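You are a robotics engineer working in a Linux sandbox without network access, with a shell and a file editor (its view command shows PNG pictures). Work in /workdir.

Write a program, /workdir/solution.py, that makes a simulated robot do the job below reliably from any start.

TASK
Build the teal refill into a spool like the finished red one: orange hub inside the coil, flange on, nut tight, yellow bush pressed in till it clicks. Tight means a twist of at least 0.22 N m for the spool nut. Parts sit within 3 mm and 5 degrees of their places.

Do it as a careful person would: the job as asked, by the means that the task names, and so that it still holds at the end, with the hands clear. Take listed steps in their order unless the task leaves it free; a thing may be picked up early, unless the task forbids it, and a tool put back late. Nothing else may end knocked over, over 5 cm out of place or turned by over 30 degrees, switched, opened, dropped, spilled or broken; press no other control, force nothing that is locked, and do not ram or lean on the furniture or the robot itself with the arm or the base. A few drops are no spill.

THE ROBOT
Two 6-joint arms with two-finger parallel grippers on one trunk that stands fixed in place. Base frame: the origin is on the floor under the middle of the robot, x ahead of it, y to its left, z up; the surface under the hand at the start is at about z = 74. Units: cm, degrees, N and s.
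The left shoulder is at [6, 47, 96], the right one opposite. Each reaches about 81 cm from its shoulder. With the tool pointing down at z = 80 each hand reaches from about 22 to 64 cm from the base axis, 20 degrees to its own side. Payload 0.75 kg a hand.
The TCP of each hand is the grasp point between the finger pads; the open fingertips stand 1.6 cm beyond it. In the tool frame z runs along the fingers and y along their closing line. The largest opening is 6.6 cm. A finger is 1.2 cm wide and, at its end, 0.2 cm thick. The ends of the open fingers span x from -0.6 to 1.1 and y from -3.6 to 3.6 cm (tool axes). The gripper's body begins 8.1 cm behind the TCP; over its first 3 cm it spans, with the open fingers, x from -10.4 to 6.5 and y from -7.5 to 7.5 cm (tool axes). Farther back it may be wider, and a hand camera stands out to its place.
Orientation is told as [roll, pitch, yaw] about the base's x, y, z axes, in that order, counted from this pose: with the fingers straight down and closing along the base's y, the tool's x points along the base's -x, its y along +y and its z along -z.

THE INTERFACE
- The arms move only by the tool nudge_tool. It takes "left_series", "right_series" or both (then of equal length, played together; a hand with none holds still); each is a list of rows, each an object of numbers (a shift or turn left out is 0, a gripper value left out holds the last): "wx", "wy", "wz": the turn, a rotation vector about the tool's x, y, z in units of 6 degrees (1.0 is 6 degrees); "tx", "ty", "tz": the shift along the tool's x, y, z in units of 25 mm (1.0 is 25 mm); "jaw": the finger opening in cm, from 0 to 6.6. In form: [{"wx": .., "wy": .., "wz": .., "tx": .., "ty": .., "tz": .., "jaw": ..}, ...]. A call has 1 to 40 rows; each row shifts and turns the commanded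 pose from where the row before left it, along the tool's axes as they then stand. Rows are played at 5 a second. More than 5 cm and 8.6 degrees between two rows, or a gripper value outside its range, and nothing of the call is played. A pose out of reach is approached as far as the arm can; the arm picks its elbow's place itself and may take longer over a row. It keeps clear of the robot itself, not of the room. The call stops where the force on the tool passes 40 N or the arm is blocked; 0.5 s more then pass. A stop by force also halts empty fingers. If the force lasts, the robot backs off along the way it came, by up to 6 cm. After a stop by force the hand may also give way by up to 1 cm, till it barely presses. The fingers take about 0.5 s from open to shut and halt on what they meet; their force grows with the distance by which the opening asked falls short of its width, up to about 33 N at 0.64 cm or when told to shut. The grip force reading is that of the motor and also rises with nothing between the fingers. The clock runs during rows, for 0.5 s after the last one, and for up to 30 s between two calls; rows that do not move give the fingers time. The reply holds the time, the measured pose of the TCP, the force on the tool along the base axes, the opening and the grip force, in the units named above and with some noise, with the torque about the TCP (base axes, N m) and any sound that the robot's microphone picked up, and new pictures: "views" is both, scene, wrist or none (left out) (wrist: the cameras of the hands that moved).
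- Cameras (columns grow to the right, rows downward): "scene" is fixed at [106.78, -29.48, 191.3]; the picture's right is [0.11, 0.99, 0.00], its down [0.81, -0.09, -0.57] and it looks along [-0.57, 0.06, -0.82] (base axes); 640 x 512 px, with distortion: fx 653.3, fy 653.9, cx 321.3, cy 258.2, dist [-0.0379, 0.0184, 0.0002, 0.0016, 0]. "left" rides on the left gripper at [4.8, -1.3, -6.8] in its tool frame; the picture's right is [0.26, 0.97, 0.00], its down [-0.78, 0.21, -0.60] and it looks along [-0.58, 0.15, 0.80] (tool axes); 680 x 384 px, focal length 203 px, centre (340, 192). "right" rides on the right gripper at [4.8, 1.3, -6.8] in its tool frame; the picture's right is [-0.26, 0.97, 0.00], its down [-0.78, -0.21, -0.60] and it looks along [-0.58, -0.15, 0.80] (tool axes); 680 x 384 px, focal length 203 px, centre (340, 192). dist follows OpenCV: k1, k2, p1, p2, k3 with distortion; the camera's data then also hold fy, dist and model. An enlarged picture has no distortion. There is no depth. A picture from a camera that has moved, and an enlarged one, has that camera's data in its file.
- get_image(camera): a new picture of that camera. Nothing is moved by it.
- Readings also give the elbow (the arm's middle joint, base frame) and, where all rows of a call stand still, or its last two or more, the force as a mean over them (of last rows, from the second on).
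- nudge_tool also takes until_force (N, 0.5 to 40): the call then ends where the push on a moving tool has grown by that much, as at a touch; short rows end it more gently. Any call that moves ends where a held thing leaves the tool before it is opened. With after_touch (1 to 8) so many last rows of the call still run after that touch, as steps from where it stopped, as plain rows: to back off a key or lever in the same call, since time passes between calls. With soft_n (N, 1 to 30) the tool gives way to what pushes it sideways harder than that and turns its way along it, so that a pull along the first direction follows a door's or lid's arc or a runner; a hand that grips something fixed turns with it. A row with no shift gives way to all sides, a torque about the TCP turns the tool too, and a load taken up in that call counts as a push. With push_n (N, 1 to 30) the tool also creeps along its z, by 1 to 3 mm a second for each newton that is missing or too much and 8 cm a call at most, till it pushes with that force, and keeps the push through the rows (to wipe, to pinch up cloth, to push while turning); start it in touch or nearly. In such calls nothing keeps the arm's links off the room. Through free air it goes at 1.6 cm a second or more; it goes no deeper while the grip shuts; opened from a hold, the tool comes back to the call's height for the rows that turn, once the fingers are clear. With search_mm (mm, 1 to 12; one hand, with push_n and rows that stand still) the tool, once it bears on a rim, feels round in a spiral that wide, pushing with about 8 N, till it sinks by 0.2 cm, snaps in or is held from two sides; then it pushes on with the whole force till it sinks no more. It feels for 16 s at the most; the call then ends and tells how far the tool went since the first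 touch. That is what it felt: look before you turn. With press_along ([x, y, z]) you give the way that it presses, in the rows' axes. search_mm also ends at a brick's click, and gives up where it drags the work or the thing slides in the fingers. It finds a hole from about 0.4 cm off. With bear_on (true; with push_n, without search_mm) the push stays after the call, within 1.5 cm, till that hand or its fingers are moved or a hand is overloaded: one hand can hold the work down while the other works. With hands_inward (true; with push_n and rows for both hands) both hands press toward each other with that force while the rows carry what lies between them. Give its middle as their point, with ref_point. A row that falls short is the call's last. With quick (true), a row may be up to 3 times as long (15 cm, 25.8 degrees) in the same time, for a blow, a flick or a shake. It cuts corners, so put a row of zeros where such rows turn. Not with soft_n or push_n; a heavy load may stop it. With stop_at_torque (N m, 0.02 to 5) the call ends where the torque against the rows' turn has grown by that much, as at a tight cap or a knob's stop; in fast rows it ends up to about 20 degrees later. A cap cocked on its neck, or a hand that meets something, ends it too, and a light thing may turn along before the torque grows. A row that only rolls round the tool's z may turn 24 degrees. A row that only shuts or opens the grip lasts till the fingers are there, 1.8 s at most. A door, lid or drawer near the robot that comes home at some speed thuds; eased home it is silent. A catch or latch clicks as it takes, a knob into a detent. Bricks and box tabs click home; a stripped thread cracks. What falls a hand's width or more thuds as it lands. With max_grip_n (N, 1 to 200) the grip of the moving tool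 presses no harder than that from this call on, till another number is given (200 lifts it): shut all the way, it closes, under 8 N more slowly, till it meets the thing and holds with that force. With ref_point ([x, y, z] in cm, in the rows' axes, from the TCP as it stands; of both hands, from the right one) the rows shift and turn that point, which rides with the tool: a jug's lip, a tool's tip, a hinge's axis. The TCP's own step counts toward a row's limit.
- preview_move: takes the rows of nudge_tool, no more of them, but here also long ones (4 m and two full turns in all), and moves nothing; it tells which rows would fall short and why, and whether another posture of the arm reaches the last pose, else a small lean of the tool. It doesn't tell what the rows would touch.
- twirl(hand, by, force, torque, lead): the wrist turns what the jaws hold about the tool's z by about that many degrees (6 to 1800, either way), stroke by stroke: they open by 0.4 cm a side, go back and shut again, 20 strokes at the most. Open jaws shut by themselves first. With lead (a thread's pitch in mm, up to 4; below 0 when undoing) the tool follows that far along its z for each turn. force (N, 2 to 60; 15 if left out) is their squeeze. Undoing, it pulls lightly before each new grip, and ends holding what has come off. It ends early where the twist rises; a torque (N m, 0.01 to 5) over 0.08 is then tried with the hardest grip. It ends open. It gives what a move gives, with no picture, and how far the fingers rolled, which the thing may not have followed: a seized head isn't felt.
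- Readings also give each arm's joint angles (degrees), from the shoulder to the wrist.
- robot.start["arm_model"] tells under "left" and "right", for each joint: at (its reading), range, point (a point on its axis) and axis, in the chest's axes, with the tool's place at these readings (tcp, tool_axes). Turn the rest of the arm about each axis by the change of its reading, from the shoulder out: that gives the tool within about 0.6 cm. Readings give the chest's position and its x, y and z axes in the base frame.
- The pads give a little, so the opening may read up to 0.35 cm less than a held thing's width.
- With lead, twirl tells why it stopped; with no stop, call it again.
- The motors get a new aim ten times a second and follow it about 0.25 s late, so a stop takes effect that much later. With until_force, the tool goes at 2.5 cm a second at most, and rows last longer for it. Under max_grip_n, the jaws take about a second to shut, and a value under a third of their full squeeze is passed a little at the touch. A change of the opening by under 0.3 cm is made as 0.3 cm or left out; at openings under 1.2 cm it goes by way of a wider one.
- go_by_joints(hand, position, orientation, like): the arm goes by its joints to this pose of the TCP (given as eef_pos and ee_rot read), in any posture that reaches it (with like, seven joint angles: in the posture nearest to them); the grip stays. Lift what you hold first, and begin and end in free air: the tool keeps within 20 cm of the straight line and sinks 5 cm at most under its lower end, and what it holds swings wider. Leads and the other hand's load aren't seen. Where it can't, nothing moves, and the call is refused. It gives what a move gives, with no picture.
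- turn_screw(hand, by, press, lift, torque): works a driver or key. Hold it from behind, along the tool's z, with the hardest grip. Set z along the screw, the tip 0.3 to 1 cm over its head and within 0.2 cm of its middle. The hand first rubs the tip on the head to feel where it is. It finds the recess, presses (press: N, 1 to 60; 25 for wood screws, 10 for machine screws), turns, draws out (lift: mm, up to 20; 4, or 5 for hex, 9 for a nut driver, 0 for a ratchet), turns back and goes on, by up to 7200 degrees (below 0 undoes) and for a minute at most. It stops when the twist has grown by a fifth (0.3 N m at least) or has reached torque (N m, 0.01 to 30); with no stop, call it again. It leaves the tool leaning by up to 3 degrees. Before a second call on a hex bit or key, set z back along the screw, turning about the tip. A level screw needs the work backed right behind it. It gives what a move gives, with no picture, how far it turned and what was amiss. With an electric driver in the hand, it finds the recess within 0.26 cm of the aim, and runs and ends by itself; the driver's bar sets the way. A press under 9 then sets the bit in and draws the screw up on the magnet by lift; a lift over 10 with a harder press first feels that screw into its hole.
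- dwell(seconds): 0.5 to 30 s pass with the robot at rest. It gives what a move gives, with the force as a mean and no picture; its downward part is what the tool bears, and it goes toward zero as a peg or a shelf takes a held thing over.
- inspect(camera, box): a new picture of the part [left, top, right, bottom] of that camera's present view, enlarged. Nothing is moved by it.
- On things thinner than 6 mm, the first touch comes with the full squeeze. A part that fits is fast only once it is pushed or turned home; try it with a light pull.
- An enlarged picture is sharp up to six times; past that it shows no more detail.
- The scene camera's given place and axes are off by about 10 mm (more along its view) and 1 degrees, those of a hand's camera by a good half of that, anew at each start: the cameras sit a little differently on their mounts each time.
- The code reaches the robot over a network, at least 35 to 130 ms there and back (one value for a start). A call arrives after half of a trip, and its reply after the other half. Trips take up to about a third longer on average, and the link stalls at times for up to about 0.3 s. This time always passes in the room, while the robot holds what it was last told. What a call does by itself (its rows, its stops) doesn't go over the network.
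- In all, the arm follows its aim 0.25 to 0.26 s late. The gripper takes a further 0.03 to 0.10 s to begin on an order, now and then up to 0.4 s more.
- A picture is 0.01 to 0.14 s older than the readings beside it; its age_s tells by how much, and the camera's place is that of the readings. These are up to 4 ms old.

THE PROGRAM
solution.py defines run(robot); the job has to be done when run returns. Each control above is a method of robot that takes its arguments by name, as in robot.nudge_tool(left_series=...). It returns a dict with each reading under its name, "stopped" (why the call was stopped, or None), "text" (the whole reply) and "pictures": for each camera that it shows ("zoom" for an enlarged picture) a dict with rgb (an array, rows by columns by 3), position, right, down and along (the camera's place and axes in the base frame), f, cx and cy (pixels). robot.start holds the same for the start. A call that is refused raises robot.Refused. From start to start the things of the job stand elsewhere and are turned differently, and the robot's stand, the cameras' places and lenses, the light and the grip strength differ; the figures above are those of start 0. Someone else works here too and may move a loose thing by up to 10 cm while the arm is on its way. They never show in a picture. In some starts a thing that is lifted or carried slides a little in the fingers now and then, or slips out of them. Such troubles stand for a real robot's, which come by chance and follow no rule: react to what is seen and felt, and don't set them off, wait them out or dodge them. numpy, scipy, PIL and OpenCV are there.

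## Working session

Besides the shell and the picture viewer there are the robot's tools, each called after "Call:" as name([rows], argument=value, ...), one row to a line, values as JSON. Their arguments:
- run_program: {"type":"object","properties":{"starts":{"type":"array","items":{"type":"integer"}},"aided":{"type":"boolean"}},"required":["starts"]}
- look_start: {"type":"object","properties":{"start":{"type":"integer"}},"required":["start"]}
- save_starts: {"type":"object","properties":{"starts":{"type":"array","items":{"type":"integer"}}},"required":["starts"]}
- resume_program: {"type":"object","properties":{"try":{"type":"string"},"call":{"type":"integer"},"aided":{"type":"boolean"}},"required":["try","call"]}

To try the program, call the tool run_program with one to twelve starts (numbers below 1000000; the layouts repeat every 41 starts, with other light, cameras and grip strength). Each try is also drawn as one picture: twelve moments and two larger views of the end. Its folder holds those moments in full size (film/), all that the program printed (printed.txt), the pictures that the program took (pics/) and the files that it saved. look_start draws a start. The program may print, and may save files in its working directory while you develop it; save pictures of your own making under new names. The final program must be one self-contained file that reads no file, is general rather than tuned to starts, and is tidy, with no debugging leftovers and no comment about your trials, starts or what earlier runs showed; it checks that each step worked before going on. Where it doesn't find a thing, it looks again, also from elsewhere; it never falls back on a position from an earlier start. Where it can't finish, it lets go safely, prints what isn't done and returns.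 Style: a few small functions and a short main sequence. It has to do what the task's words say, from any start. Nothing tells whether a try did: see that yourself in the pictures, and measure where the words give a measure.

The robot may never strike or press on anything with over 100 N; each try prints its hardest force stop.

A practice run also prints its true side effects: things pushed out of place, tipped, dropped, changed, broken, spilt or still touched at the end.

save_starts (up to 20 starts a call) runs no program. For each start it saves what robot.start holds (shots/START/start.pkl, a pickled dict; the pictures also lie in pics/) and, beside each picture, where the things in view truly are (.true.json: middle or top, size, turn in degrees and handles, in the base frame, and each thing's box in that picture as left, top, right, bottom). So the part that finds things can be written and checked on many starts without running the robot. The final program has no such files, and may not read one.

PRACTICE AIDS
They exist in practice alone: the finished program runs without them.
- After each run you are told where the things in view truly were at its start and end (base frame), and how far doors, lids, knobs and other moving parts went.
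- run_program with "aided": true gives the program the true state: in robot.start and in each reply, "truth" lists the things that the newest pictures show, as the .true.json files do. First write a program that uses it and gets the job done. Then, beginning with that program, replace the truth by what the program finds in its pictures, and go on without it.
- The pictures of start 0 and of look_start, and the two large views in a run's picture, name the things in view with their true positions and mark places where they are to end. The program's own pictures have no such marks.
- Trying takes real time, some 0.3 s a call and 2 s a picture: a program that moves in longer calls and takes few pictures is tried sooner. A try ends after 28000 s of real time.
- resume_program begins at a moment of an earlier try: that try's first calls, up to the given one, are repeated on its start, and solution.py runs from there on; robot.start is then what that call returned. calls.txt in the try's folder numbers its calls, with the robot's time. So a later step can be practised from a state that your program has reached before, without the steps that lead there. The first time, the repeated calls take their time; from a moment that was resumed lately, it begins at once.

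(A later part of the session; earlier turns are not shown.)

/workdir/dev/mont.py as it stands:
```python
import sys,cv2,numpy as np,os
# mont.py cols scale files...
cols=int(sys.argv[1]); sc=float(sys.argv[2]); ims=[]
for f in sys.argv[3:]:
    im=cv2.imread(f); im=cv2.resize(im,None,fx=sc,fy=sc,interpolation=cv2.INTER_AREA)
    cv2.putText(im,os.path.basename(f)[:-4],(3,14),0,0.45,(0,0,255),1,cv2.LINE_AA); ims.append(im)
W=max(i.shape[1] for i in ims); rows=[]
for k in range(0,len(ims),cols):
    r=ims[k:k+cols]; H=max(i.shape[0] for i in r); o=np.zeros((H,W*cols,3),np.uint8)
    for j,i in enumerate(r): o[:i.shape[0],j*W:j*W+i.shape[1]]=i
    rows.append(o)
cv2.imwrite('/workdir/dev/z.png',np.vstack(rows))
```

```bash
cd /workdir && d=$(ls -d runs/* | tail -1); cat $d/printed.txt; cut -c1-150 $d/log.txt
```

```text
[2]    fit001 wrist other sh1.00 n108 b1.00 reach1.6 d[-0.31  0.23  0.5 ] tilt[ 82.27 159.63]
[2] calib left True [-0.1   0.    0.61]
[4]    fit002 wrist other sh1.00 n108 b1.00 reach1.6 d[ 0.29  0.18 -0.34] tilt[-157.95   85.69]
[4] calib right True [-0.2   0.03 -0.42]
[5]    fit003 scene half sh0.97 n260 b1.00 reach8.1 d[-0.4   1.52 -0.75] tilt[0.98 0.14]
[5]       -> half [ 37.27 -38.    77.8 ] [0.01 0.  ] TRUE [37.0, -37.8, 77.8] foot 74.0 tilt 0 yaw 178.0
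[6]    fit004 scene coil sh0.73 n214 b1.00 reach4.3 d[-0.18  0.14 -0.01] tilt[-0.17  0.49]
[6]       -> coil [ 44.27 -19.66  75.81] [-0.02  0.06] TRUE [44.0, -19.5, 75.8] foot 74.0 tilt 0 yaw 41.0
[7]    fit005 scene hub sh0.92 n272 b1.00 reach4.0 d[-0.05  0.09  0.21] tilt[ 0.14 -0.48]
[7]       -> hub [42.42 -2.77 76.71] [ 0.02 -0.07] TRUE [42.3, -2.5, 76.7] foot 74.4 tilt 0 yaw -89.0
[8]    fit006 scene flange sh0.97 n310 b1.00 reach3.9 d[ 0.16 -0.02 -0.15] tilt[ 0.06 -0.05]
[8]       -> flange [ 39.06 -61.94  74.86] [ 0.01 -0.01] TRUE [38.6, -61.7, 74.9] foot 74.0 tilt 0 yaw -115.0
[9]    fit007 scene nut sh0.82 n145 b1.00 reach3.8 d[-0.61 -0.03 -0.49] tilt[-0.    0.23]
[9]       -> nut [35.13 -2.98 75.09] [0.   0.01] TRUE [35.0, -2.7, 75.1] foot 74.4 tilt 0 yaw -89.0
[10]    fit008 scene bush sh0.97 n143 b1.00 reach3.7 d[0.04 0.08 0.2 ] tilt[ 0.1  -0.11]
[10]       -> bush [29.79 -3.15 75.5 ] [ 0.01 -0.  ] TRUE [29.6, -2.9, 75.5] foot 74.5 tilt 0 yaw -89.0
[10] PICK hub
[13]    fit009 wrist hub sh0.92 n268 b1.00 reach6.0 d[-0.61  0.42  0.35] tilt[1.43 2.15]
[13]       -> hub [42.75 -2.79 76.71] [ 0.02 -0.05] TRUE [42.3, -2.5, 76.7] foot 74.4 tilt 0 yaw -89.0
[14]    settle 0: [ 0.07 -0.11 -0.15] -> [ 0.07 -0.11 -0.15] [ 0.   0.1 -0.6]
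[15]    fit010 wrist hub sh0.86 n249 b1.00 reach0.6 d[-0.13 -0.04  0.04] tilt[-0.02  0.1 ]
[15]       -> hub [42.77 -2.75 76.72] [ 0.02 -0.03] TRUE [42.3, -2.5, 76.7] foot 74.4 tilt 0 yaw -89.0
[16]    settle 0: [-0.01 -0.06  0.02] -> [-0.01 -0.06  0.02] [-0.2  0.2 -0.1]
[17]    fit011 wrist hub sh0.90 n247 b1.00 reach0.4 d[-0.03  0.01  0.02] tilt[-0.04  0.14]
[17]       -> hub [42.79 -2.73 76.72] [ 0.03 -0.02] TRUE [42.3, -2.5, 76.7] foot 74.4 tilt 0 yaw -89.0
[18] gap 3.24
[19]    fit012 wrist hub sh0.85 n191 b0.91 reach1.0 d[ 0.04 -0.02  0.  ] tilt[-0.01 -0.01]
[19]       -> hub [42.83 -2.76 76.72] [-0.01 -0.01] TRUE [42.3, -2.6, 76.7] foot 74.4 tilt 0 yaw -89.0
[19] in hand [ 0.34 -0.01  4.87] [-0.  0. -1.]
[21]    fit013 wrist hub sh0.86 n193 b0.98 reach1.3 d[-0.01  0.   -0.  ] tilt[-0.29  0.36]
[21]       -> hub [42.84 -2.83 88.34] [-0.3   0.36] TRUE [42.2, -2.6, 88.3] foot 86.0 tilt 0 yaw -89.0
[22]    fit014 scene hub sh0.89 n160 b0.94 reach1.0 d[-0.01  0.03  0.09] tilt[-0.2  -0.21]
[22]       -> hub [42.92 -2.79 88.52] [-0.18 -0.05] TRUE [42.2, -2.6, 88.4] foot 86.0 tilt 0 yaw -89.0
[22] lifted 3.24 [ 0.34 -0.    4.86] [-0.  0. -1.]
[23]   !! nudge_tool {} None ["right hand out of reach, approached as far as the arm can: row 12 (row 12: the arm can't take that pose from this postu
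[28]    settle 2: [ 0.05 -0.11  0.04] -> [0.02 0.01 0.03] [ 0.3 -0.1 -0.1]
[31] PICK flange
[34]    fit015 wrist flange sh0.95 n293 b1.00 reach2.6 d[-0.32 -0.43 -0.06] tilt[-0.3  0.1]
[34]       -> flange [ 38.89 -61.96  74.85] [ 0.01 -0.01] TRUE [38.6, -61.7, 74.9] foot 74.0 tilt 0 yaw -115.0
[36]    settle 1: [-0.25  0.1   0.34] -> [-0.02  0.01 -0.04] [ 0.3 -0.2 -0.1]
[37]    fit016 wrist flange sh0.97 n259 b1.00 reach0.5 d[ 0.01  0.02 -0.02] tilt[ 0.04 -0.09]
[37]       -> flange [ 38.87 -61.95  74.85] [ 0.02 -0.01] TRUE [38.6, -61.7, 74.9] foot 74.0 tilt 0 yaw -115.0
[38]    settle 0: [-0.11 -0.    0.01] -> [-0.11 -0.    0.01] [-0.2  0.3  0. ]
[39]    fit017 wrist flange sh0.92 n234 b1.00 reach0.4 d[-0.03  0.02  0.02] tilt[ 0.02 -0.03]
[39]       -> flange [ 38.87 -61.94  74.85] [ 0.02 -0.01] TRUE [38.6, -61.7, 74.9] foot 74.0 tilt 0 yaw -115.0
[40] gap 4.9
[41]    fit018 wrist flange sh0.91 n214 b0.98 reach1.0 d[0.03 0.01 0.  ] tilt[-0.02  0.03]
[41]       -> flange [ 38.86 -61.93  74.85] [-0.02  0.03] TRUE [38.6, -61.7, 74.9] foot 74.0 tilt 0 yaw -115.0
[41] in hand [ 0.4  -0.01  2.32] [-0.  0. -1.]
[43]    fit019 wrist flange sh0.90 n211 b0.84 reach1.3 d[ 0. -0.  0.] tilt[-0.08  0.26]
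[43]       -> flange [ 38.67 -61.95  86.66] [-0.08  0.26] TRUE [38.4, -61.7, 86.7] foot 85.8 tilt 0 yaw -115.0
[44]    fit020 scene flange sh0.87 n186 b0.95 reach0.9 d[-0.04  0.04  0.03] tilt[-0.07  0.21]
[44]       -> flange [ 38.64 -61.92  86.68] [-0.05  0.25] TRUE [38.4, -61.7, 86.7] foot 85.8 tilt 0 yaw -115.0
[44] lifted 4.9 [ 0.4  -0.01  2.32] [-0.  0. -1.]
[51]    settle 3: [-0.12 -0.02 -0.2 ] -> [0.05 0.01 0.12] [-0.   0.1 -0.1]
[54] PICK nut
[57]    fit021 wrist nut sh0.73 n136 b1.00 reach2.0 d[-0.11  0.27  0.41] tilt[0.52 0.21]
[57]       -> nut [35.38 -3.   75.09] [0.   0.03] TRUE [35.0, -2.7, 75.1] foot 74.4 tilt 0 yaw -89.0
[58]    settle 0: [-0.05  0.05 -0.09] -> [-0.05  0.05 -0.09] [ 0.4  0.1 -0. ]
[59]    fit022 wrist nut sh0.63 n116 b0.87 reach0.5 d[-0.07  0.02 -0.01] tilt[0.05 0.04]
[59]       -> nut [35.38 -3.04 75.09] [0.01 0.04] TRUE [35.0, -2.7, 75.1] foot 74.4 tilt 0 yaw -89.0
[60]    settle 0: [ 0.06 -0.02  0.09] -> [ 0.06 -0.02  0.09] [-0.2 -0.1  0. ]
[61]    fit023 wrist nut sh0.54 n98 b0.73 reach0.4 d[-0.04  0.04  0.02] tilt[-0.03  0.57]
[61]       -> nut [35.36 -2.99 75.09] [0.03 0.07] TRUE [35.0, -2.7, 75.1] foot 74.4 tilt 0 yaw -89.0
[62] gap 4.45
[63]    fit024 wrist nut sh0.63 n109 b1.00 reach1.0 d[-0.04 -0.02 -0.01] tilt[ 0.01 -0.37]
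[63]       -> nut [35.29 -2.98 75.07] [ 0.01 -0.37] TRUE [34.9, -2.7, 75.1] foot 74.4 tilt 0 yaw -89.0
[63] in hand [ 0.1  -0.01  1.88] [ 0.    0.01 -1.  ]
[65]    fit025 wrist nut sh0.66 n115 b0.93 reach1.3 d[ 0.01  0.02 -0.03] tilt[-0.16 -0.09]
[65]       -> nut [35.3  -3.12 86.56] [-0.17 -0.09] TRUE [34.8, -2.8, 86.6] foot 85.9 tilt 1 yaw -89.0
[66]    fit026 scene nut sh0.79 n62 b0.90 reach0.9 d[-0.84  0.1  -0.68] tilt[0.49 0.08]
[66]       -> nut [35.18 -3.   86.59] [0.12 0.08] TRUE [34.8, -2.8, 86.6] foot 85.9 tilt 1 yaw -89.0
[66] lifted 4.45 [ 0.08 -0.01  1.91] [ 0.    0.01 -1.  ]
[67]   !! nudge_tool {} None ["right hand out of reach, approached as far as the arm can: row 13 (row 13: the arm can't take that pose from this postu
[71]    settle 1: [ 0.16 -0.23 -0.15] -> [-0.02  0.01  0.16] [0.3 0.4 0.3]
[74] PICK bush
[77]    fit027 wrist bush sh0.97 n138 b1.00 reach1.7 d[-0.08  0.1  -0.03] tilt[0.32 0.22]
[77]       -> bush [29.95 -3.02 75.51] [0.01 0.01] TRUE [29.6, -2.9, 75.5] foot 74.5 tilt 0 yaw -89.0
[79]    settle 1: [-0.17 -0.06 -0.55] -> [-0.07  0.02 -0.01] [-0.3  0.  -0. ]
[80]    fit028 wrist bush sh0.95 n136 b0.96 reach0.5 d[-0.06 -0.03  0.02] tilt[0.05 0.1 ]
[80]       -> bush [29.92 -3.01 75.51] [0.01 0.02] TRUE [29.6, -2.9, 75.5] foot 74.5 tilt 0 yaw -89.0
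[81]    settle 0: [-0.02  0.07 -0.03] -> [-0.02  0.07 -0.03] [ 0.2 -0.4  0.2]
[82]    fit029 wrist bush sh0.91 n130 b0.89 reach0.4 d[-0.01 -0.    0.04] tilt[0.01 0.1 ]
[82]       -> bush [29.93 -3.01 75.51] [0.01 0.03] TRUE [29.6, -2.9, 75.5] foot 74.5 tilt 0 yaw -89.0
[83] gap 2.29
[84]    fit030 wrist bush sh0.96 n108 b0.91 reach1.0 d[ 0.04 -0.06  0.02] tilt[-0.44 -0.24]
[84]       -> bush [29.96 -3.07 75.52] [-0.44 -0.23] TRUE [29.6, -2.9, 75.5] foot 74.5 tilt 0 yaw -89.0
[84] in hand [ 0.34 -0.02  2.9 ] [-0.    0.01 -1.  ]
[86]    fit031 wrist bush sh0.99 n111 b1.00 reach1.3 d[ 0.    0.01 -0.01] tilt[-0.74  0.16]
[86]       -> bush [29.93 -3.18 87.15] [-0.74  0.16] TRUE [29.5, -3.0, 87.2] foot 86.2 tilt 1 yaw -90.0
[87]    fit032 scene bush sh0.90 n44 b0.50 reach0.9 d[0.21 0.06 0.27] tilt[-0.11  0.04]
[87]       -> bush [29.97 -3.14 87.26] [-0.46  0.06] TRUE [29.5, -3.0, 87.2] foot 86.2 tilt 1 yaw -90.0
[87] lifted 2.29 [ 0.33 -0.02  2.91] [ 0.  0. -1.]
[90]   !! nudge_tool {} None ["right hand out of reach, approached as far as the arm can: row 8 (row 8: the arm can't take that pose from this posture
[94]    settle 3: [-0.49  0.   -0.45] -> [ 0.    0.02 -0.04] [ 0.7 -0.1  0. ]
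[97] PICK coil
[100]    fit033 wrist coil sh0.75 n200 b1.00 reach1.7 d[ 0.12 -0.12 -0.05] tilt[ 0.2  -0.32]
[100]       -> coil [ 44.36 -19.69  75.81] [-0.02  0.11] TRUE [44.0, -19.5, 75.8] foot 74.0 tilt 0 yaw 41.0
[104]    settle 3: [-0.14 -0.08  0.59] -> [ 0.05 -0.    0.02] [0.2 0.3 0.3]
[105]    fit034 wrist coil sh0.17 n34 b0.21 reach0.5 d[-0.27 -0.54 -0.32] tilt[-0.53 -1.89]
[108]    settle 2: [-0.11 -0.18 -0.45] -> [0.03 0.05 0.06] [ 0.  -0.2 -0.8]
[109]    fit035 wrist coil sh0.21 n38 b0.25 reach0.6 d[-0.44 -0.06 -0.24] tilt[ 0.26 -1.33]
[110] gap 0.0
[111]    fit036 wrist coil sh0.21 n39 b0.13 reach1.0 d[-0.48  0.16 -0.39] tilt[ 1.95 -1.94]
[111] in hand [0.31 3.97 4.98] [ 0.    0.17 -0.98]
[113]    fit037 wrist coil sh0.23 n43 b0.16 reach1.3 d[-1.09 -0.29 -1.12] tilt[ 0.45 -0.27]
[114]    fit038 scene coil sh0.18 n49 b0.30 reach1.5 d[0.51 1.07 1.12] tilt[0.83 1.13]
[114] lifted 0.0 [0.31 3.97 4.98] [ 0.    0.17 -0.98]
[116]    fit039 wrist coil sh0.22 n40 b0.23 reach1.3 d[-1.29 -0.12  0.99] tilt[-0.35 -1.22]
[117]    fit040 scene coil sh0.30 n81 b0.29 reach1.6 d[-0.05  1.03  1.03] tilt[1.72 0.56]
[117] lifted 0.0 [0.31 3.97 4.98] [ 0.    0.17 -0.98]
```

```bash
cd /workdir && d=runs/007_start3; z=($(ls $d/pics/*zoom.png)); python3 dev/mont.py 4 0.72 ${z[14]} ${z[21]} ${z[28]} ${z[35]} $d/fit012.jpg $d/fit018.jpg $d/fit022.jpg $d/fit024.jpg $d/fit030.jpg $d/fit033.jpg $d/fit034.jpg $d/fit026.jpg
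```

```text
(no output)
```

View /workdir/dev/z.png

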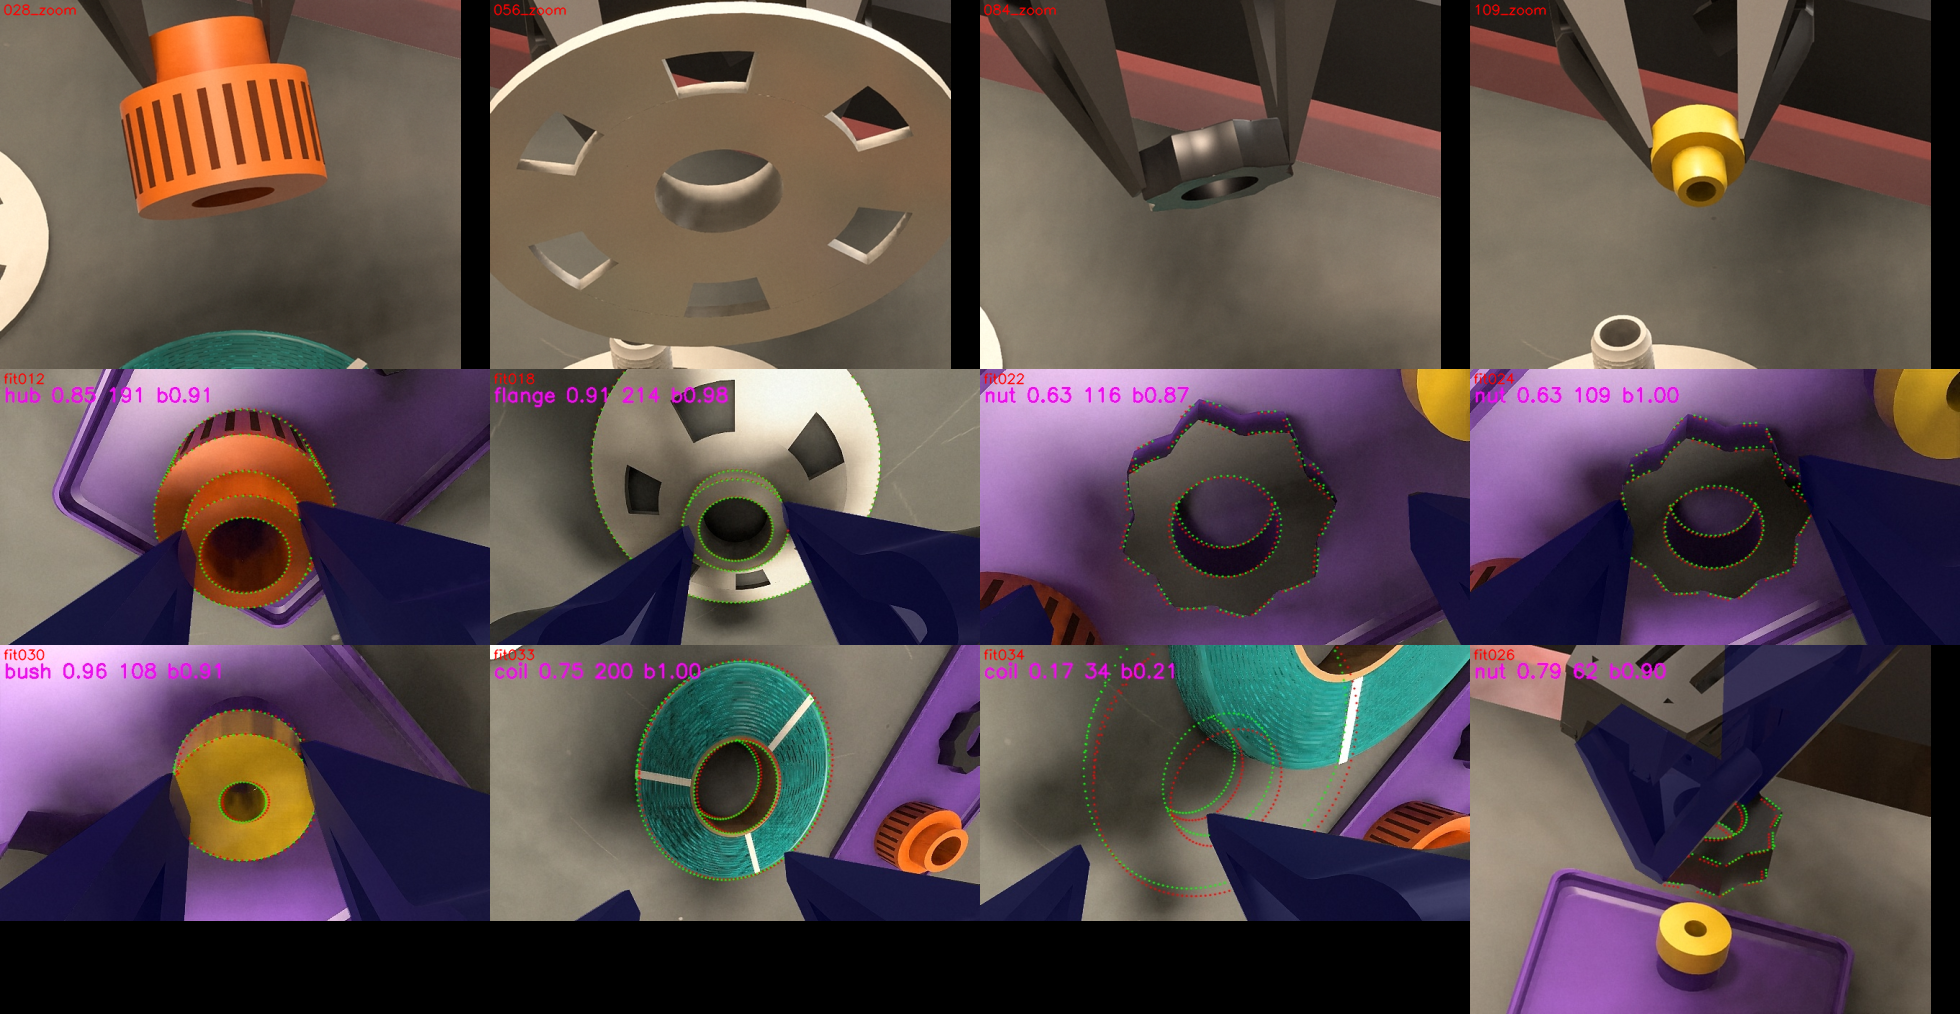

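```bash
cd /workdir && wc -l src/* dev/*.py && cat src/a_head.py src/b_vision.py
```

```text
   54 src/a_head.py
  243 src/b_vision.py
  116 src/c_arm.py
  165 src/d_world.py
   48 dev/base0.py
   51 dev/debug.py
   38 dev/exp1.py
   67 dev/geo.py
   14 dev/main.py
   12 dev/mont.py
   34 dev/t_fing.py
   41 dev/t_fric.py
   22 dev/t_kin.py
   42 dev/t_kin2.py
   23 dev/util.py
  970 total
"""Builds the teal refill into a spool: coil, hub, flange, nut and bush go onto the spool half in that order.

Lengths are in cm. A pose is a 4 x 4 matrix; a part's frame has its origin in the middle of its underside.
"""
import cv2
import numpy as np
from numpy.linalg import inv, norm
from scipy.spatial.transform import Rotation

UP = np.array([0.0, 0.0, 1.0])
TOOL_DOWN = np.diag([-1.0, 1.0, -1.0])
TABLE_Z = 74.0


class Trouble(Exception):
    """A step that could not be done."""


def make_pose(position=(0, 0, 0), rotation=np.eye(3)):
    pose = np.eye(4)
    pose[:3, :3], pose[:3, 3] = rotation, position
    return pose


def turn(rotvec):
    return Rotation.from_rotvec(rotvec).as_matrix()


def apply(pose, points):
    return np.asarray(points, float) @ pose[:3, :3].T + pose[:3, 3]


def unit(v):
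    return v / (norm(v, axis=-1, keepdims=True) + 1e-12)


def swing(a, b):
    """The smallest rotation vector that takes direction a to direction b."""
    axis = np.cross(unit(a), unit(b))
    return unit(axis) * np.arctan2(norm(axis), unit(a) @ unit(b))


def angle(a, b):
    return np.degrees(norm(swing(a, b)))


def difference(goal, pose):
    """The shift and the rotation vector that take pose to goal."""
    return np.r_[goal[:3, 3] - pose[:3, 3], Rotation.from_matrix(goal[:3, :3] @ pose[:3, :3].T).as_rotvec()]


def raised(pose, height):
    return make_pose(height * UP) @ pose


# ---------------------------------------------------------------- shapes

class Shape:
    """A turned part: the rings (r, z) that show as edges, the mouth of its bore first, the tubes
    (r in, r out, z0, z1) it is made of, its upright walls (r, z0, z1) and the levels of its lobed outline."""

    def __init__(self, rings, tubes, walls=(), lobes=()):
        self.rings, self.tubes, self.walls, self.lobes = rings, tubes, walls, lobes
        self.radius = NUT_LOBE if lobes else max(r for r, _ in rings)
        self.height = rings[0][1]
        self.spin = 30 if lobes else 1

    def hides(self, points, eye, slack=0.04):
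        """Which points (in the part's frame) the part hides from the eye."""
        hidden, ray = np.zeros(len(points), bool), eye - points
        rise = np.where(np.abs(ray[:, 2]) < 1e-6, 1e-6, ray[:, 2])
        nearest = -(points[:, :2] * ray[:, :2]).sum(1) / ((ray[:, :2] ** 2).sum(1) + 1e-9)
        for inner, outer, low, high in self.tubes:
            ends = np.sort(np.clip((np.array([[low + slack], [high - slack]]) - points[:, 2]) / rise, 0, 1), axis=0)
            at = np.vstack([ends, np.clip(nearest, *ends)])
            radii = norm(points[:, :2] + at[..., None] * ray[:, :2], axis=2)
            hidden |= (ends[1] > ends[0]) & (radii[2] < outer - slack) & (radii[:2].max(0) > inner + slack)
        return hidden

    def outline(self, eye):
        """Points and tangents of the edges that the eye sees, in the part's frame, and which are of the bore."""
        points, tangents = [], []
        for r, z in self.rings:
            a = np.linspace(0, 2 * np.pi, int(40 + 14 * r), endpoint=False)
            points.append(np.c_[r * np.cos(a), r * np.sin(a), np.full(len(a), z)])
            tangents.append(np.c_[-np.sin(a), np.cos(a), 0 * a])
        for r, low, high in self.walls:
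            if np.hypot(*eye[:2]) > 1.1 * r:
                for sign in (-1, 1):
                    a = np.arctan2(eye[1], eye[0]) + sign * np.arccos(r / np.hypot(*eye[:2]))
                    z = np.linspace(low, high, int(5 + 3 * (high - low)))[1:-1]
                    points.append(np.c_[np.full((len(z), 2), [r * np.cos(a), r * np.sin(a)]), z])
                    tangents.append(np.tile(UP, (len(z), 1)))
        for z in self.lobes:
            a = np.arange(17) * np.pi / 8
            corners = np.c_[np.cos(a), np.sin(a), 0 * a] * np.resize([NUT_LOBE, NUT_VALLEY], 17)[:, None] + z * UP
            for share in (0.2, 0.35, 0.5, 0.65, 0.8):
                points.append(corners[:-1] + share * np.diff(corners, axis=0))
                tangents.append(unit(np.diff(corners, axis=0)))
        bore = np.arange(sum(map(len, points))) < len(points[0])
        points, tangents = np.vstack(points), np.vstack(tangents)
        seen = ~self.hides(points, eye)
        return points[seen], tangents[seen], bore[seen]


class Fingers:
    """The two fingers at an opening, in the tool's frame."""

    radius, spin, lobes = 3.5, 1, ()

    def __init__(self, gap):
        self.gap = gap

    def corners(self, sign, length):
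        """The finger's corners at its tip and so far behind it: inner near, inner far, outer near, outer far."""
        tip = np.array([[0.82, 0, 1.6], [-0.15, 0, 1.6], [0.82, 0.28, 1.6], [-0.15, 0.28, 1.6]])
        taper = np.array([[0.2, 0.092, -1], [-0.353, 0.092, -1], [0.197, 0.418, -1], [-0.353, 0.418, -1]])
        return (np.vstack([tip, tip + length * taper]) + [0, self.gap / 2, 0]) * [1, sign, 1]

    def outline(self, eye):
        share = np.linspace(0.1, 0.9, 18)[:, None]
        lines = [self.corners(sign, 2.0)[pair] for sign in (-1, 1) for pair in ([0, 1], [1, 5], [2, 6])]
        points = np.vstack([a + share * (b - a) for a, b in lines])
        return points, np.repeat([unit(b - a) for a, b in lines], len(share), axis=0), points[:, 2] > 1.59


NUT_LOBE, NUT_VALLEY = 2.3, 1.96
SHAPES = {
    "half": Shape([(0.735, 7.6), (7, 0.4), (2.65, 0.4)],
                  [(0, 7, 0, 0.4), (0, 2.6, 0.3, 0.85), (0.735, 1.1, 0.7, 7.5)], [(1.1, 1.0, 7.2)]),
    "coil": Shape([(2.7, 3.62), (2.7, 0), (6.18, 3.6), (6.15, 0)], [(2.7, 6.15, 0, 3.6)]),
    "hub": Shape([(1.15, 4.6), (2.62, 3), (2.62, 0), (1.7, 3), (1.7, 4.6)],
                 [(1.15, 2.62, 0, 3), (1.15, 1.7, 2.9, 4.6)], [(2.62, 0, 3), (1.7, 3, 4.6)]),
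    "flange": Shape([(1.75, 1.73), (7, 0.4), (2.5, 0.4), (2.5, 1.73)], [(1.75, 7, 0, 0.4), (1.75, 2.5, 0.3, 1.73)]),
    "nut": Shape([(1.125, 1.4), (1.125, 0)], [(1.125, 2.1, 0, 1.4)], lobes=(1.4, 0)),
    "bush": Shape([(0.4, 2), (1.25, 2), (1.25, 1)], [(0.4, 1.25, 1, 2), (0, 0.7, 0, 1.1)], [(1.25, 1, 2)]),
}


# ---------------------------------------------------------------- pictures

class Picture:
    """A picture with its camera. The pose's axes are the picture's right, its down and the line of sight."""

    def __init__(self, data, pose=None):
        self.pose = self.pose_of(data) if pose is None else pose
        self.rgb = np.asarray(data["rgb"])
        self.size = np.array(self.rgb.shape[1::-1])
        self.f, self.centre = data["f"], np.array([data["cx"], data["cy"]], float) - 0.5
        self.k1, self.k2 = data.get("dist", (0, 0))[:2]
        self.tone = cv2.GaussianBlur(16 * np.sqrt(self.rgb.astype(np.float32) + 8), (0, 0), 0.9)
        self.covered = np.zeros(self.rgb.shape[:2], np.uint8)

    @staticmethod
    def pose_of(data):
        return make_pose(data["position"],
                         Rotation.from_matrix(np.c_[data["right"], data["down"], data["along"]]).as_matrix())

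    @property
    def eye(self):
        return self.pose[:3, 3]

    def project(self, points):
        local = (points - self.eye) @ self.pose[:3, :3]
        flat = local[..., :2] / np.maximum(local[..., 2:], 0.05)
        r2 = np.minimum((flat ** 2).sum(-1, keepdims=True), 1)
        return self.centre + self.f * flat * (1 + self.k1 * r2 + self.k2 * r2 ** 2)

    def on_level(self, pixels, z):
        """Where the rays through these pixels meet the level z."""
        flat = (np.asarray(pixels, float) - self.centre) / self.f
        r2 = (flat ** 2).sum(-1, keepdims=True)
        flat = flat / (1 + self.k1 * r2 + self.k2 * r2 ** 2)
        rays = np.concatenate([flat, np.ones_like(r2)], -1) @ self.pose[:3, :3].T
        return self.eye + rays * (z - self.eye[2]) / np.minimum(rays[..., 2:], -1e-3)

    def shows(self, pixels, margin=3):
        inside = ((pixels > margin) & (pixels < self.size - 1 - margin)).all(-1)
        column, row = np.clip(pixels, 0, self.size - 1).astype(int).T
        return inside & (self.covered[row, column] == 0)

    def cover(self, corners):
        """Marks the hull of these points as not to be looked at."""
        hull = cv2.convexHull(np.clip(self.project(corners), -9000, 9000).astype(np.int32))
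        cv2.fillConvexPoly(self.covered, hull, 1)

    def edges(self, pixels, normals, width):
        """Offset and strength of the best edge within width pixels along each normal."""
        steps = np.arange(-width - 1, width + 1.01, 0.5)
        across = normals[:, ::-1] * [-1, 1]
        profile = 0
        for side in (-1.5, 0, 1.5):
            at = ((pixels + side * across)[:, None] + steps[:, None] * normals[:, None]).astype(np.float32)
            profile = profile + cv2.remap(self.tone, at[..., 0], at[..., 1], cv2.INTER_LINEAR,
                                          borderMode=cv2.BORDER_REPLICATE) / 3
        slope = norm(profile[:, 2:] - profile[:, :-2], axis=2)
        before, here, after = slope[:, :-2], slope[:, 1:-1], slope[:, 2:]
        merit = ((here >= before) & (here > after)) * np.sqrt(here) * np.exp(-(steps[2:-2] / width) ** 2)
        pick = np.arange(len(pixels)), merit.argmax(1)
        fine = 0.25 * (before - after)[pick] / np.minimum((before - 2 * here + after)[pick], -1e-6)
        return steps[2:-2][pick[1]] + np.clip(fine, -0.25, 0.25), here[pick] * (merit[pick] > 0)

    def edge_maps(self, shrink):
        """For eight directions, how much each place of the shrunken picture looks like an edge across it."""
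        small = cv2.resize(self.tone, None, fx=1 / shrink, fy=1 / shrink, interpolation=cv2.INTER_AREA)
        gx, gy = cv2.Sobel(small, cv2.CV_32F, 1, 0) / 8, cv2.Sobel(small, cv2.CV_32F, 0, 1) / 8
        slopes = [norm(gx * np.cos(a) + gy * np.sin(a), axis=2) for a in np.arange(8) * np.pi / 8]
        maps = []
        for k in range(8):
            clear = np.maximum(slopes[k] - 2 * slopes[(k + 4) % 8], 0).astype(np.float32)
            maps.append(np.pad(cv2.GaussianBlur(clear / (clear + 6), (0, 0), 0.9), 1))
        return np.array(maps)


class Fit:
    """A pose fitted to a picture: the share and number of its edge points that were found, the share of
    those at the bore, and the pose's covariance."""

    def __init__(self, pose, share=0.0, count=0, bore=0.0, covariance=None):
        self.pose, self.share, self.count, self.bore, self.covariance = pose, share, count, bore, covariance


def visible_outline(picture, shape, pose, blockers):
    """The edge points that the picture shows: in the part's frame, as pixels, their normals, which are the bore's."""
    points, tangents, bore = shape.outline(apply(inv(pose), picture.eye))
    world = apply(pose, points)
    pixels = picture.project(world)
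    keep = picture.shows(pixels)
    for other, other_pose in blockers:
        keep &= ~other.hides(apply(inv(other_pose), world), apply(inv(other_pose), picture.eye), -0.03)
    along = unit(picture.project(apply(pose, points + 0.01 * tangents)) - pixels)
    return points[keep], pixels[keep], along[keep, ::-1] * [1, -1], bore[keep]


def refine(picture, shape, pose, sigma, blockers, widths):
    """Fits the shape's edges to the picture's. sigma: how far the pose may be off (cm, degrees of tilt)."""
    expected = pose
    stiffness = 1 / np.r_[[sigma[0]] * 3, np.radians([sigma[1], sigma[1], shape.spin])] ** 2
    for width in widths:
        points, pixels, normals, bore = visible_outline(picture, shape, pose, blockers)
        if len(points) < 12:
            return Fit(pose)
        offset, strength = picture.edges(pixels, normals, width)
        targets, trust = pixels + offset[:, None] * normals, strength ** 2 / (strength ** 2 + 16)
        for _ in range(4):
            world = apply(pose, points)
            now = picture.project(world)
            miss = ((targets - now) * normals).sum(1)
            slope = np.stack([((picture.project(world + e) - now) * normals).sum(1) for e in 1e-3 * np.eye(3)], 1) * 1e3
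            jacobian = np.c_[slope, np.cross(world - pose[:3, 3], slope)]
            weight = trust / (1 + (miss / (0.4 * width)) ** 2) ** 2
            normal = jacobian.T @ (weight[:, None] * jacobian) + np.diag(stiffness)
            step = np.linalg.solve(normal, jacobian.T @ (weight * miss) + stiffness * difference(expected, pose))
            pose = make_pose(pose[:3, 3] + step[:3], turn(step[3:]) @ pose[:3, :3])
    found = (np.abs(miss) < 0.8) & (strength > 2.5)
    return Fit(pose, found.mean(), int(found.sum()), found[bore].sum() / max(bore.sum(), 8), inv(normal))


def candidates(picture, shape, pose, reach, depth, blockers, count=4):
    """The poses within reach (across the view) and depth (along it) whose edges match the picture best."""
    sight = pose[:3, 3] - picture.eye
    distance = norm(sight)
    zoom = picture.f / max(sight @ picture.pose[:3, 2], 1.0)
    shrink = max(1.0, reach * zoom / 22, min(shape.radius / 45, reach / 4) * zoom)
    maps, step = picture.edge_maps(shrink), 1.4 * shrink / zoom
    grid = np.arange(-np.ceil(reach / step), np.ceil(reach / step) + 1) * step
    first = unit(np.cross(sight, picture.pose[:3, 1]))
    across = (grid[:, None, None] * first + grid[:, None] * np.cross(unit(sight), first)).reshape(-1, 3)
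    levels = int(np.ceil(depth * shape.radius / distance / step))
    scored = []
    for spin in np.radians([0, 11.25, 22.5, 33.75] if shape.lobes else [0]):
        spun = pose @ make_pose(rotation=turn(spin * UP))
        points, _, normals, _ = visible_outline(picture, shape, spun, blockers)
        if len(points) < 12:
            continue
        thin = slice(None, None, 1 + len(points) // 160)
        bins = np.round(np.arctan2(normals[thin, 1], normals[thin, 0]) / np.pi * 8).astype(int) % 8
        for farther in np.linspace(-depth, depth, 2 * levels + 1):
            shifts = across + farther * unit(sight)
            pixels = picture.project(apply(spun, points[thin]) + shifts[:, None])
            at = np.clip((pixels + 0.5) / shrink + 1, 0, np.array(maps.shape[:0:-1]) - 1).astype(int)
            score = maps[bins, at[..., 1], at[..., 0]].mean(1)
            scored += [(score[k], make_pose(shifts[k]) @ spun) for k in np.argsort(-score)[:12]]
    best = []
    for _, candidate in sorted(scored, key=lambda entry: -entry[0]):
        if len(best) < count and all(norm(candidate[:3, 3] - other[:3, 3]) > 2 * step for other in best):
            best.append(candidate)
    return best, shrink


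def locate(picture, shape, pose, reach, depth, tilt, blockers=()):
    """Finds the shape near an expected pose."""
    starts, shrink = candidates(picture, shape, pose, reach, depth, blockers)
    widths = [w for w in shrink * np.array([4, 3, 2, 1.2]) if w > 3] + [3, 2, 1.5]
    fits = [refine(picture, shape, start, (max(reach, depth), tilt), blockers, widths) for start in [pose] + starts]
    return max(fits, key=lambda fit: fit.share * fit.count * (1 + fit.bore))
```

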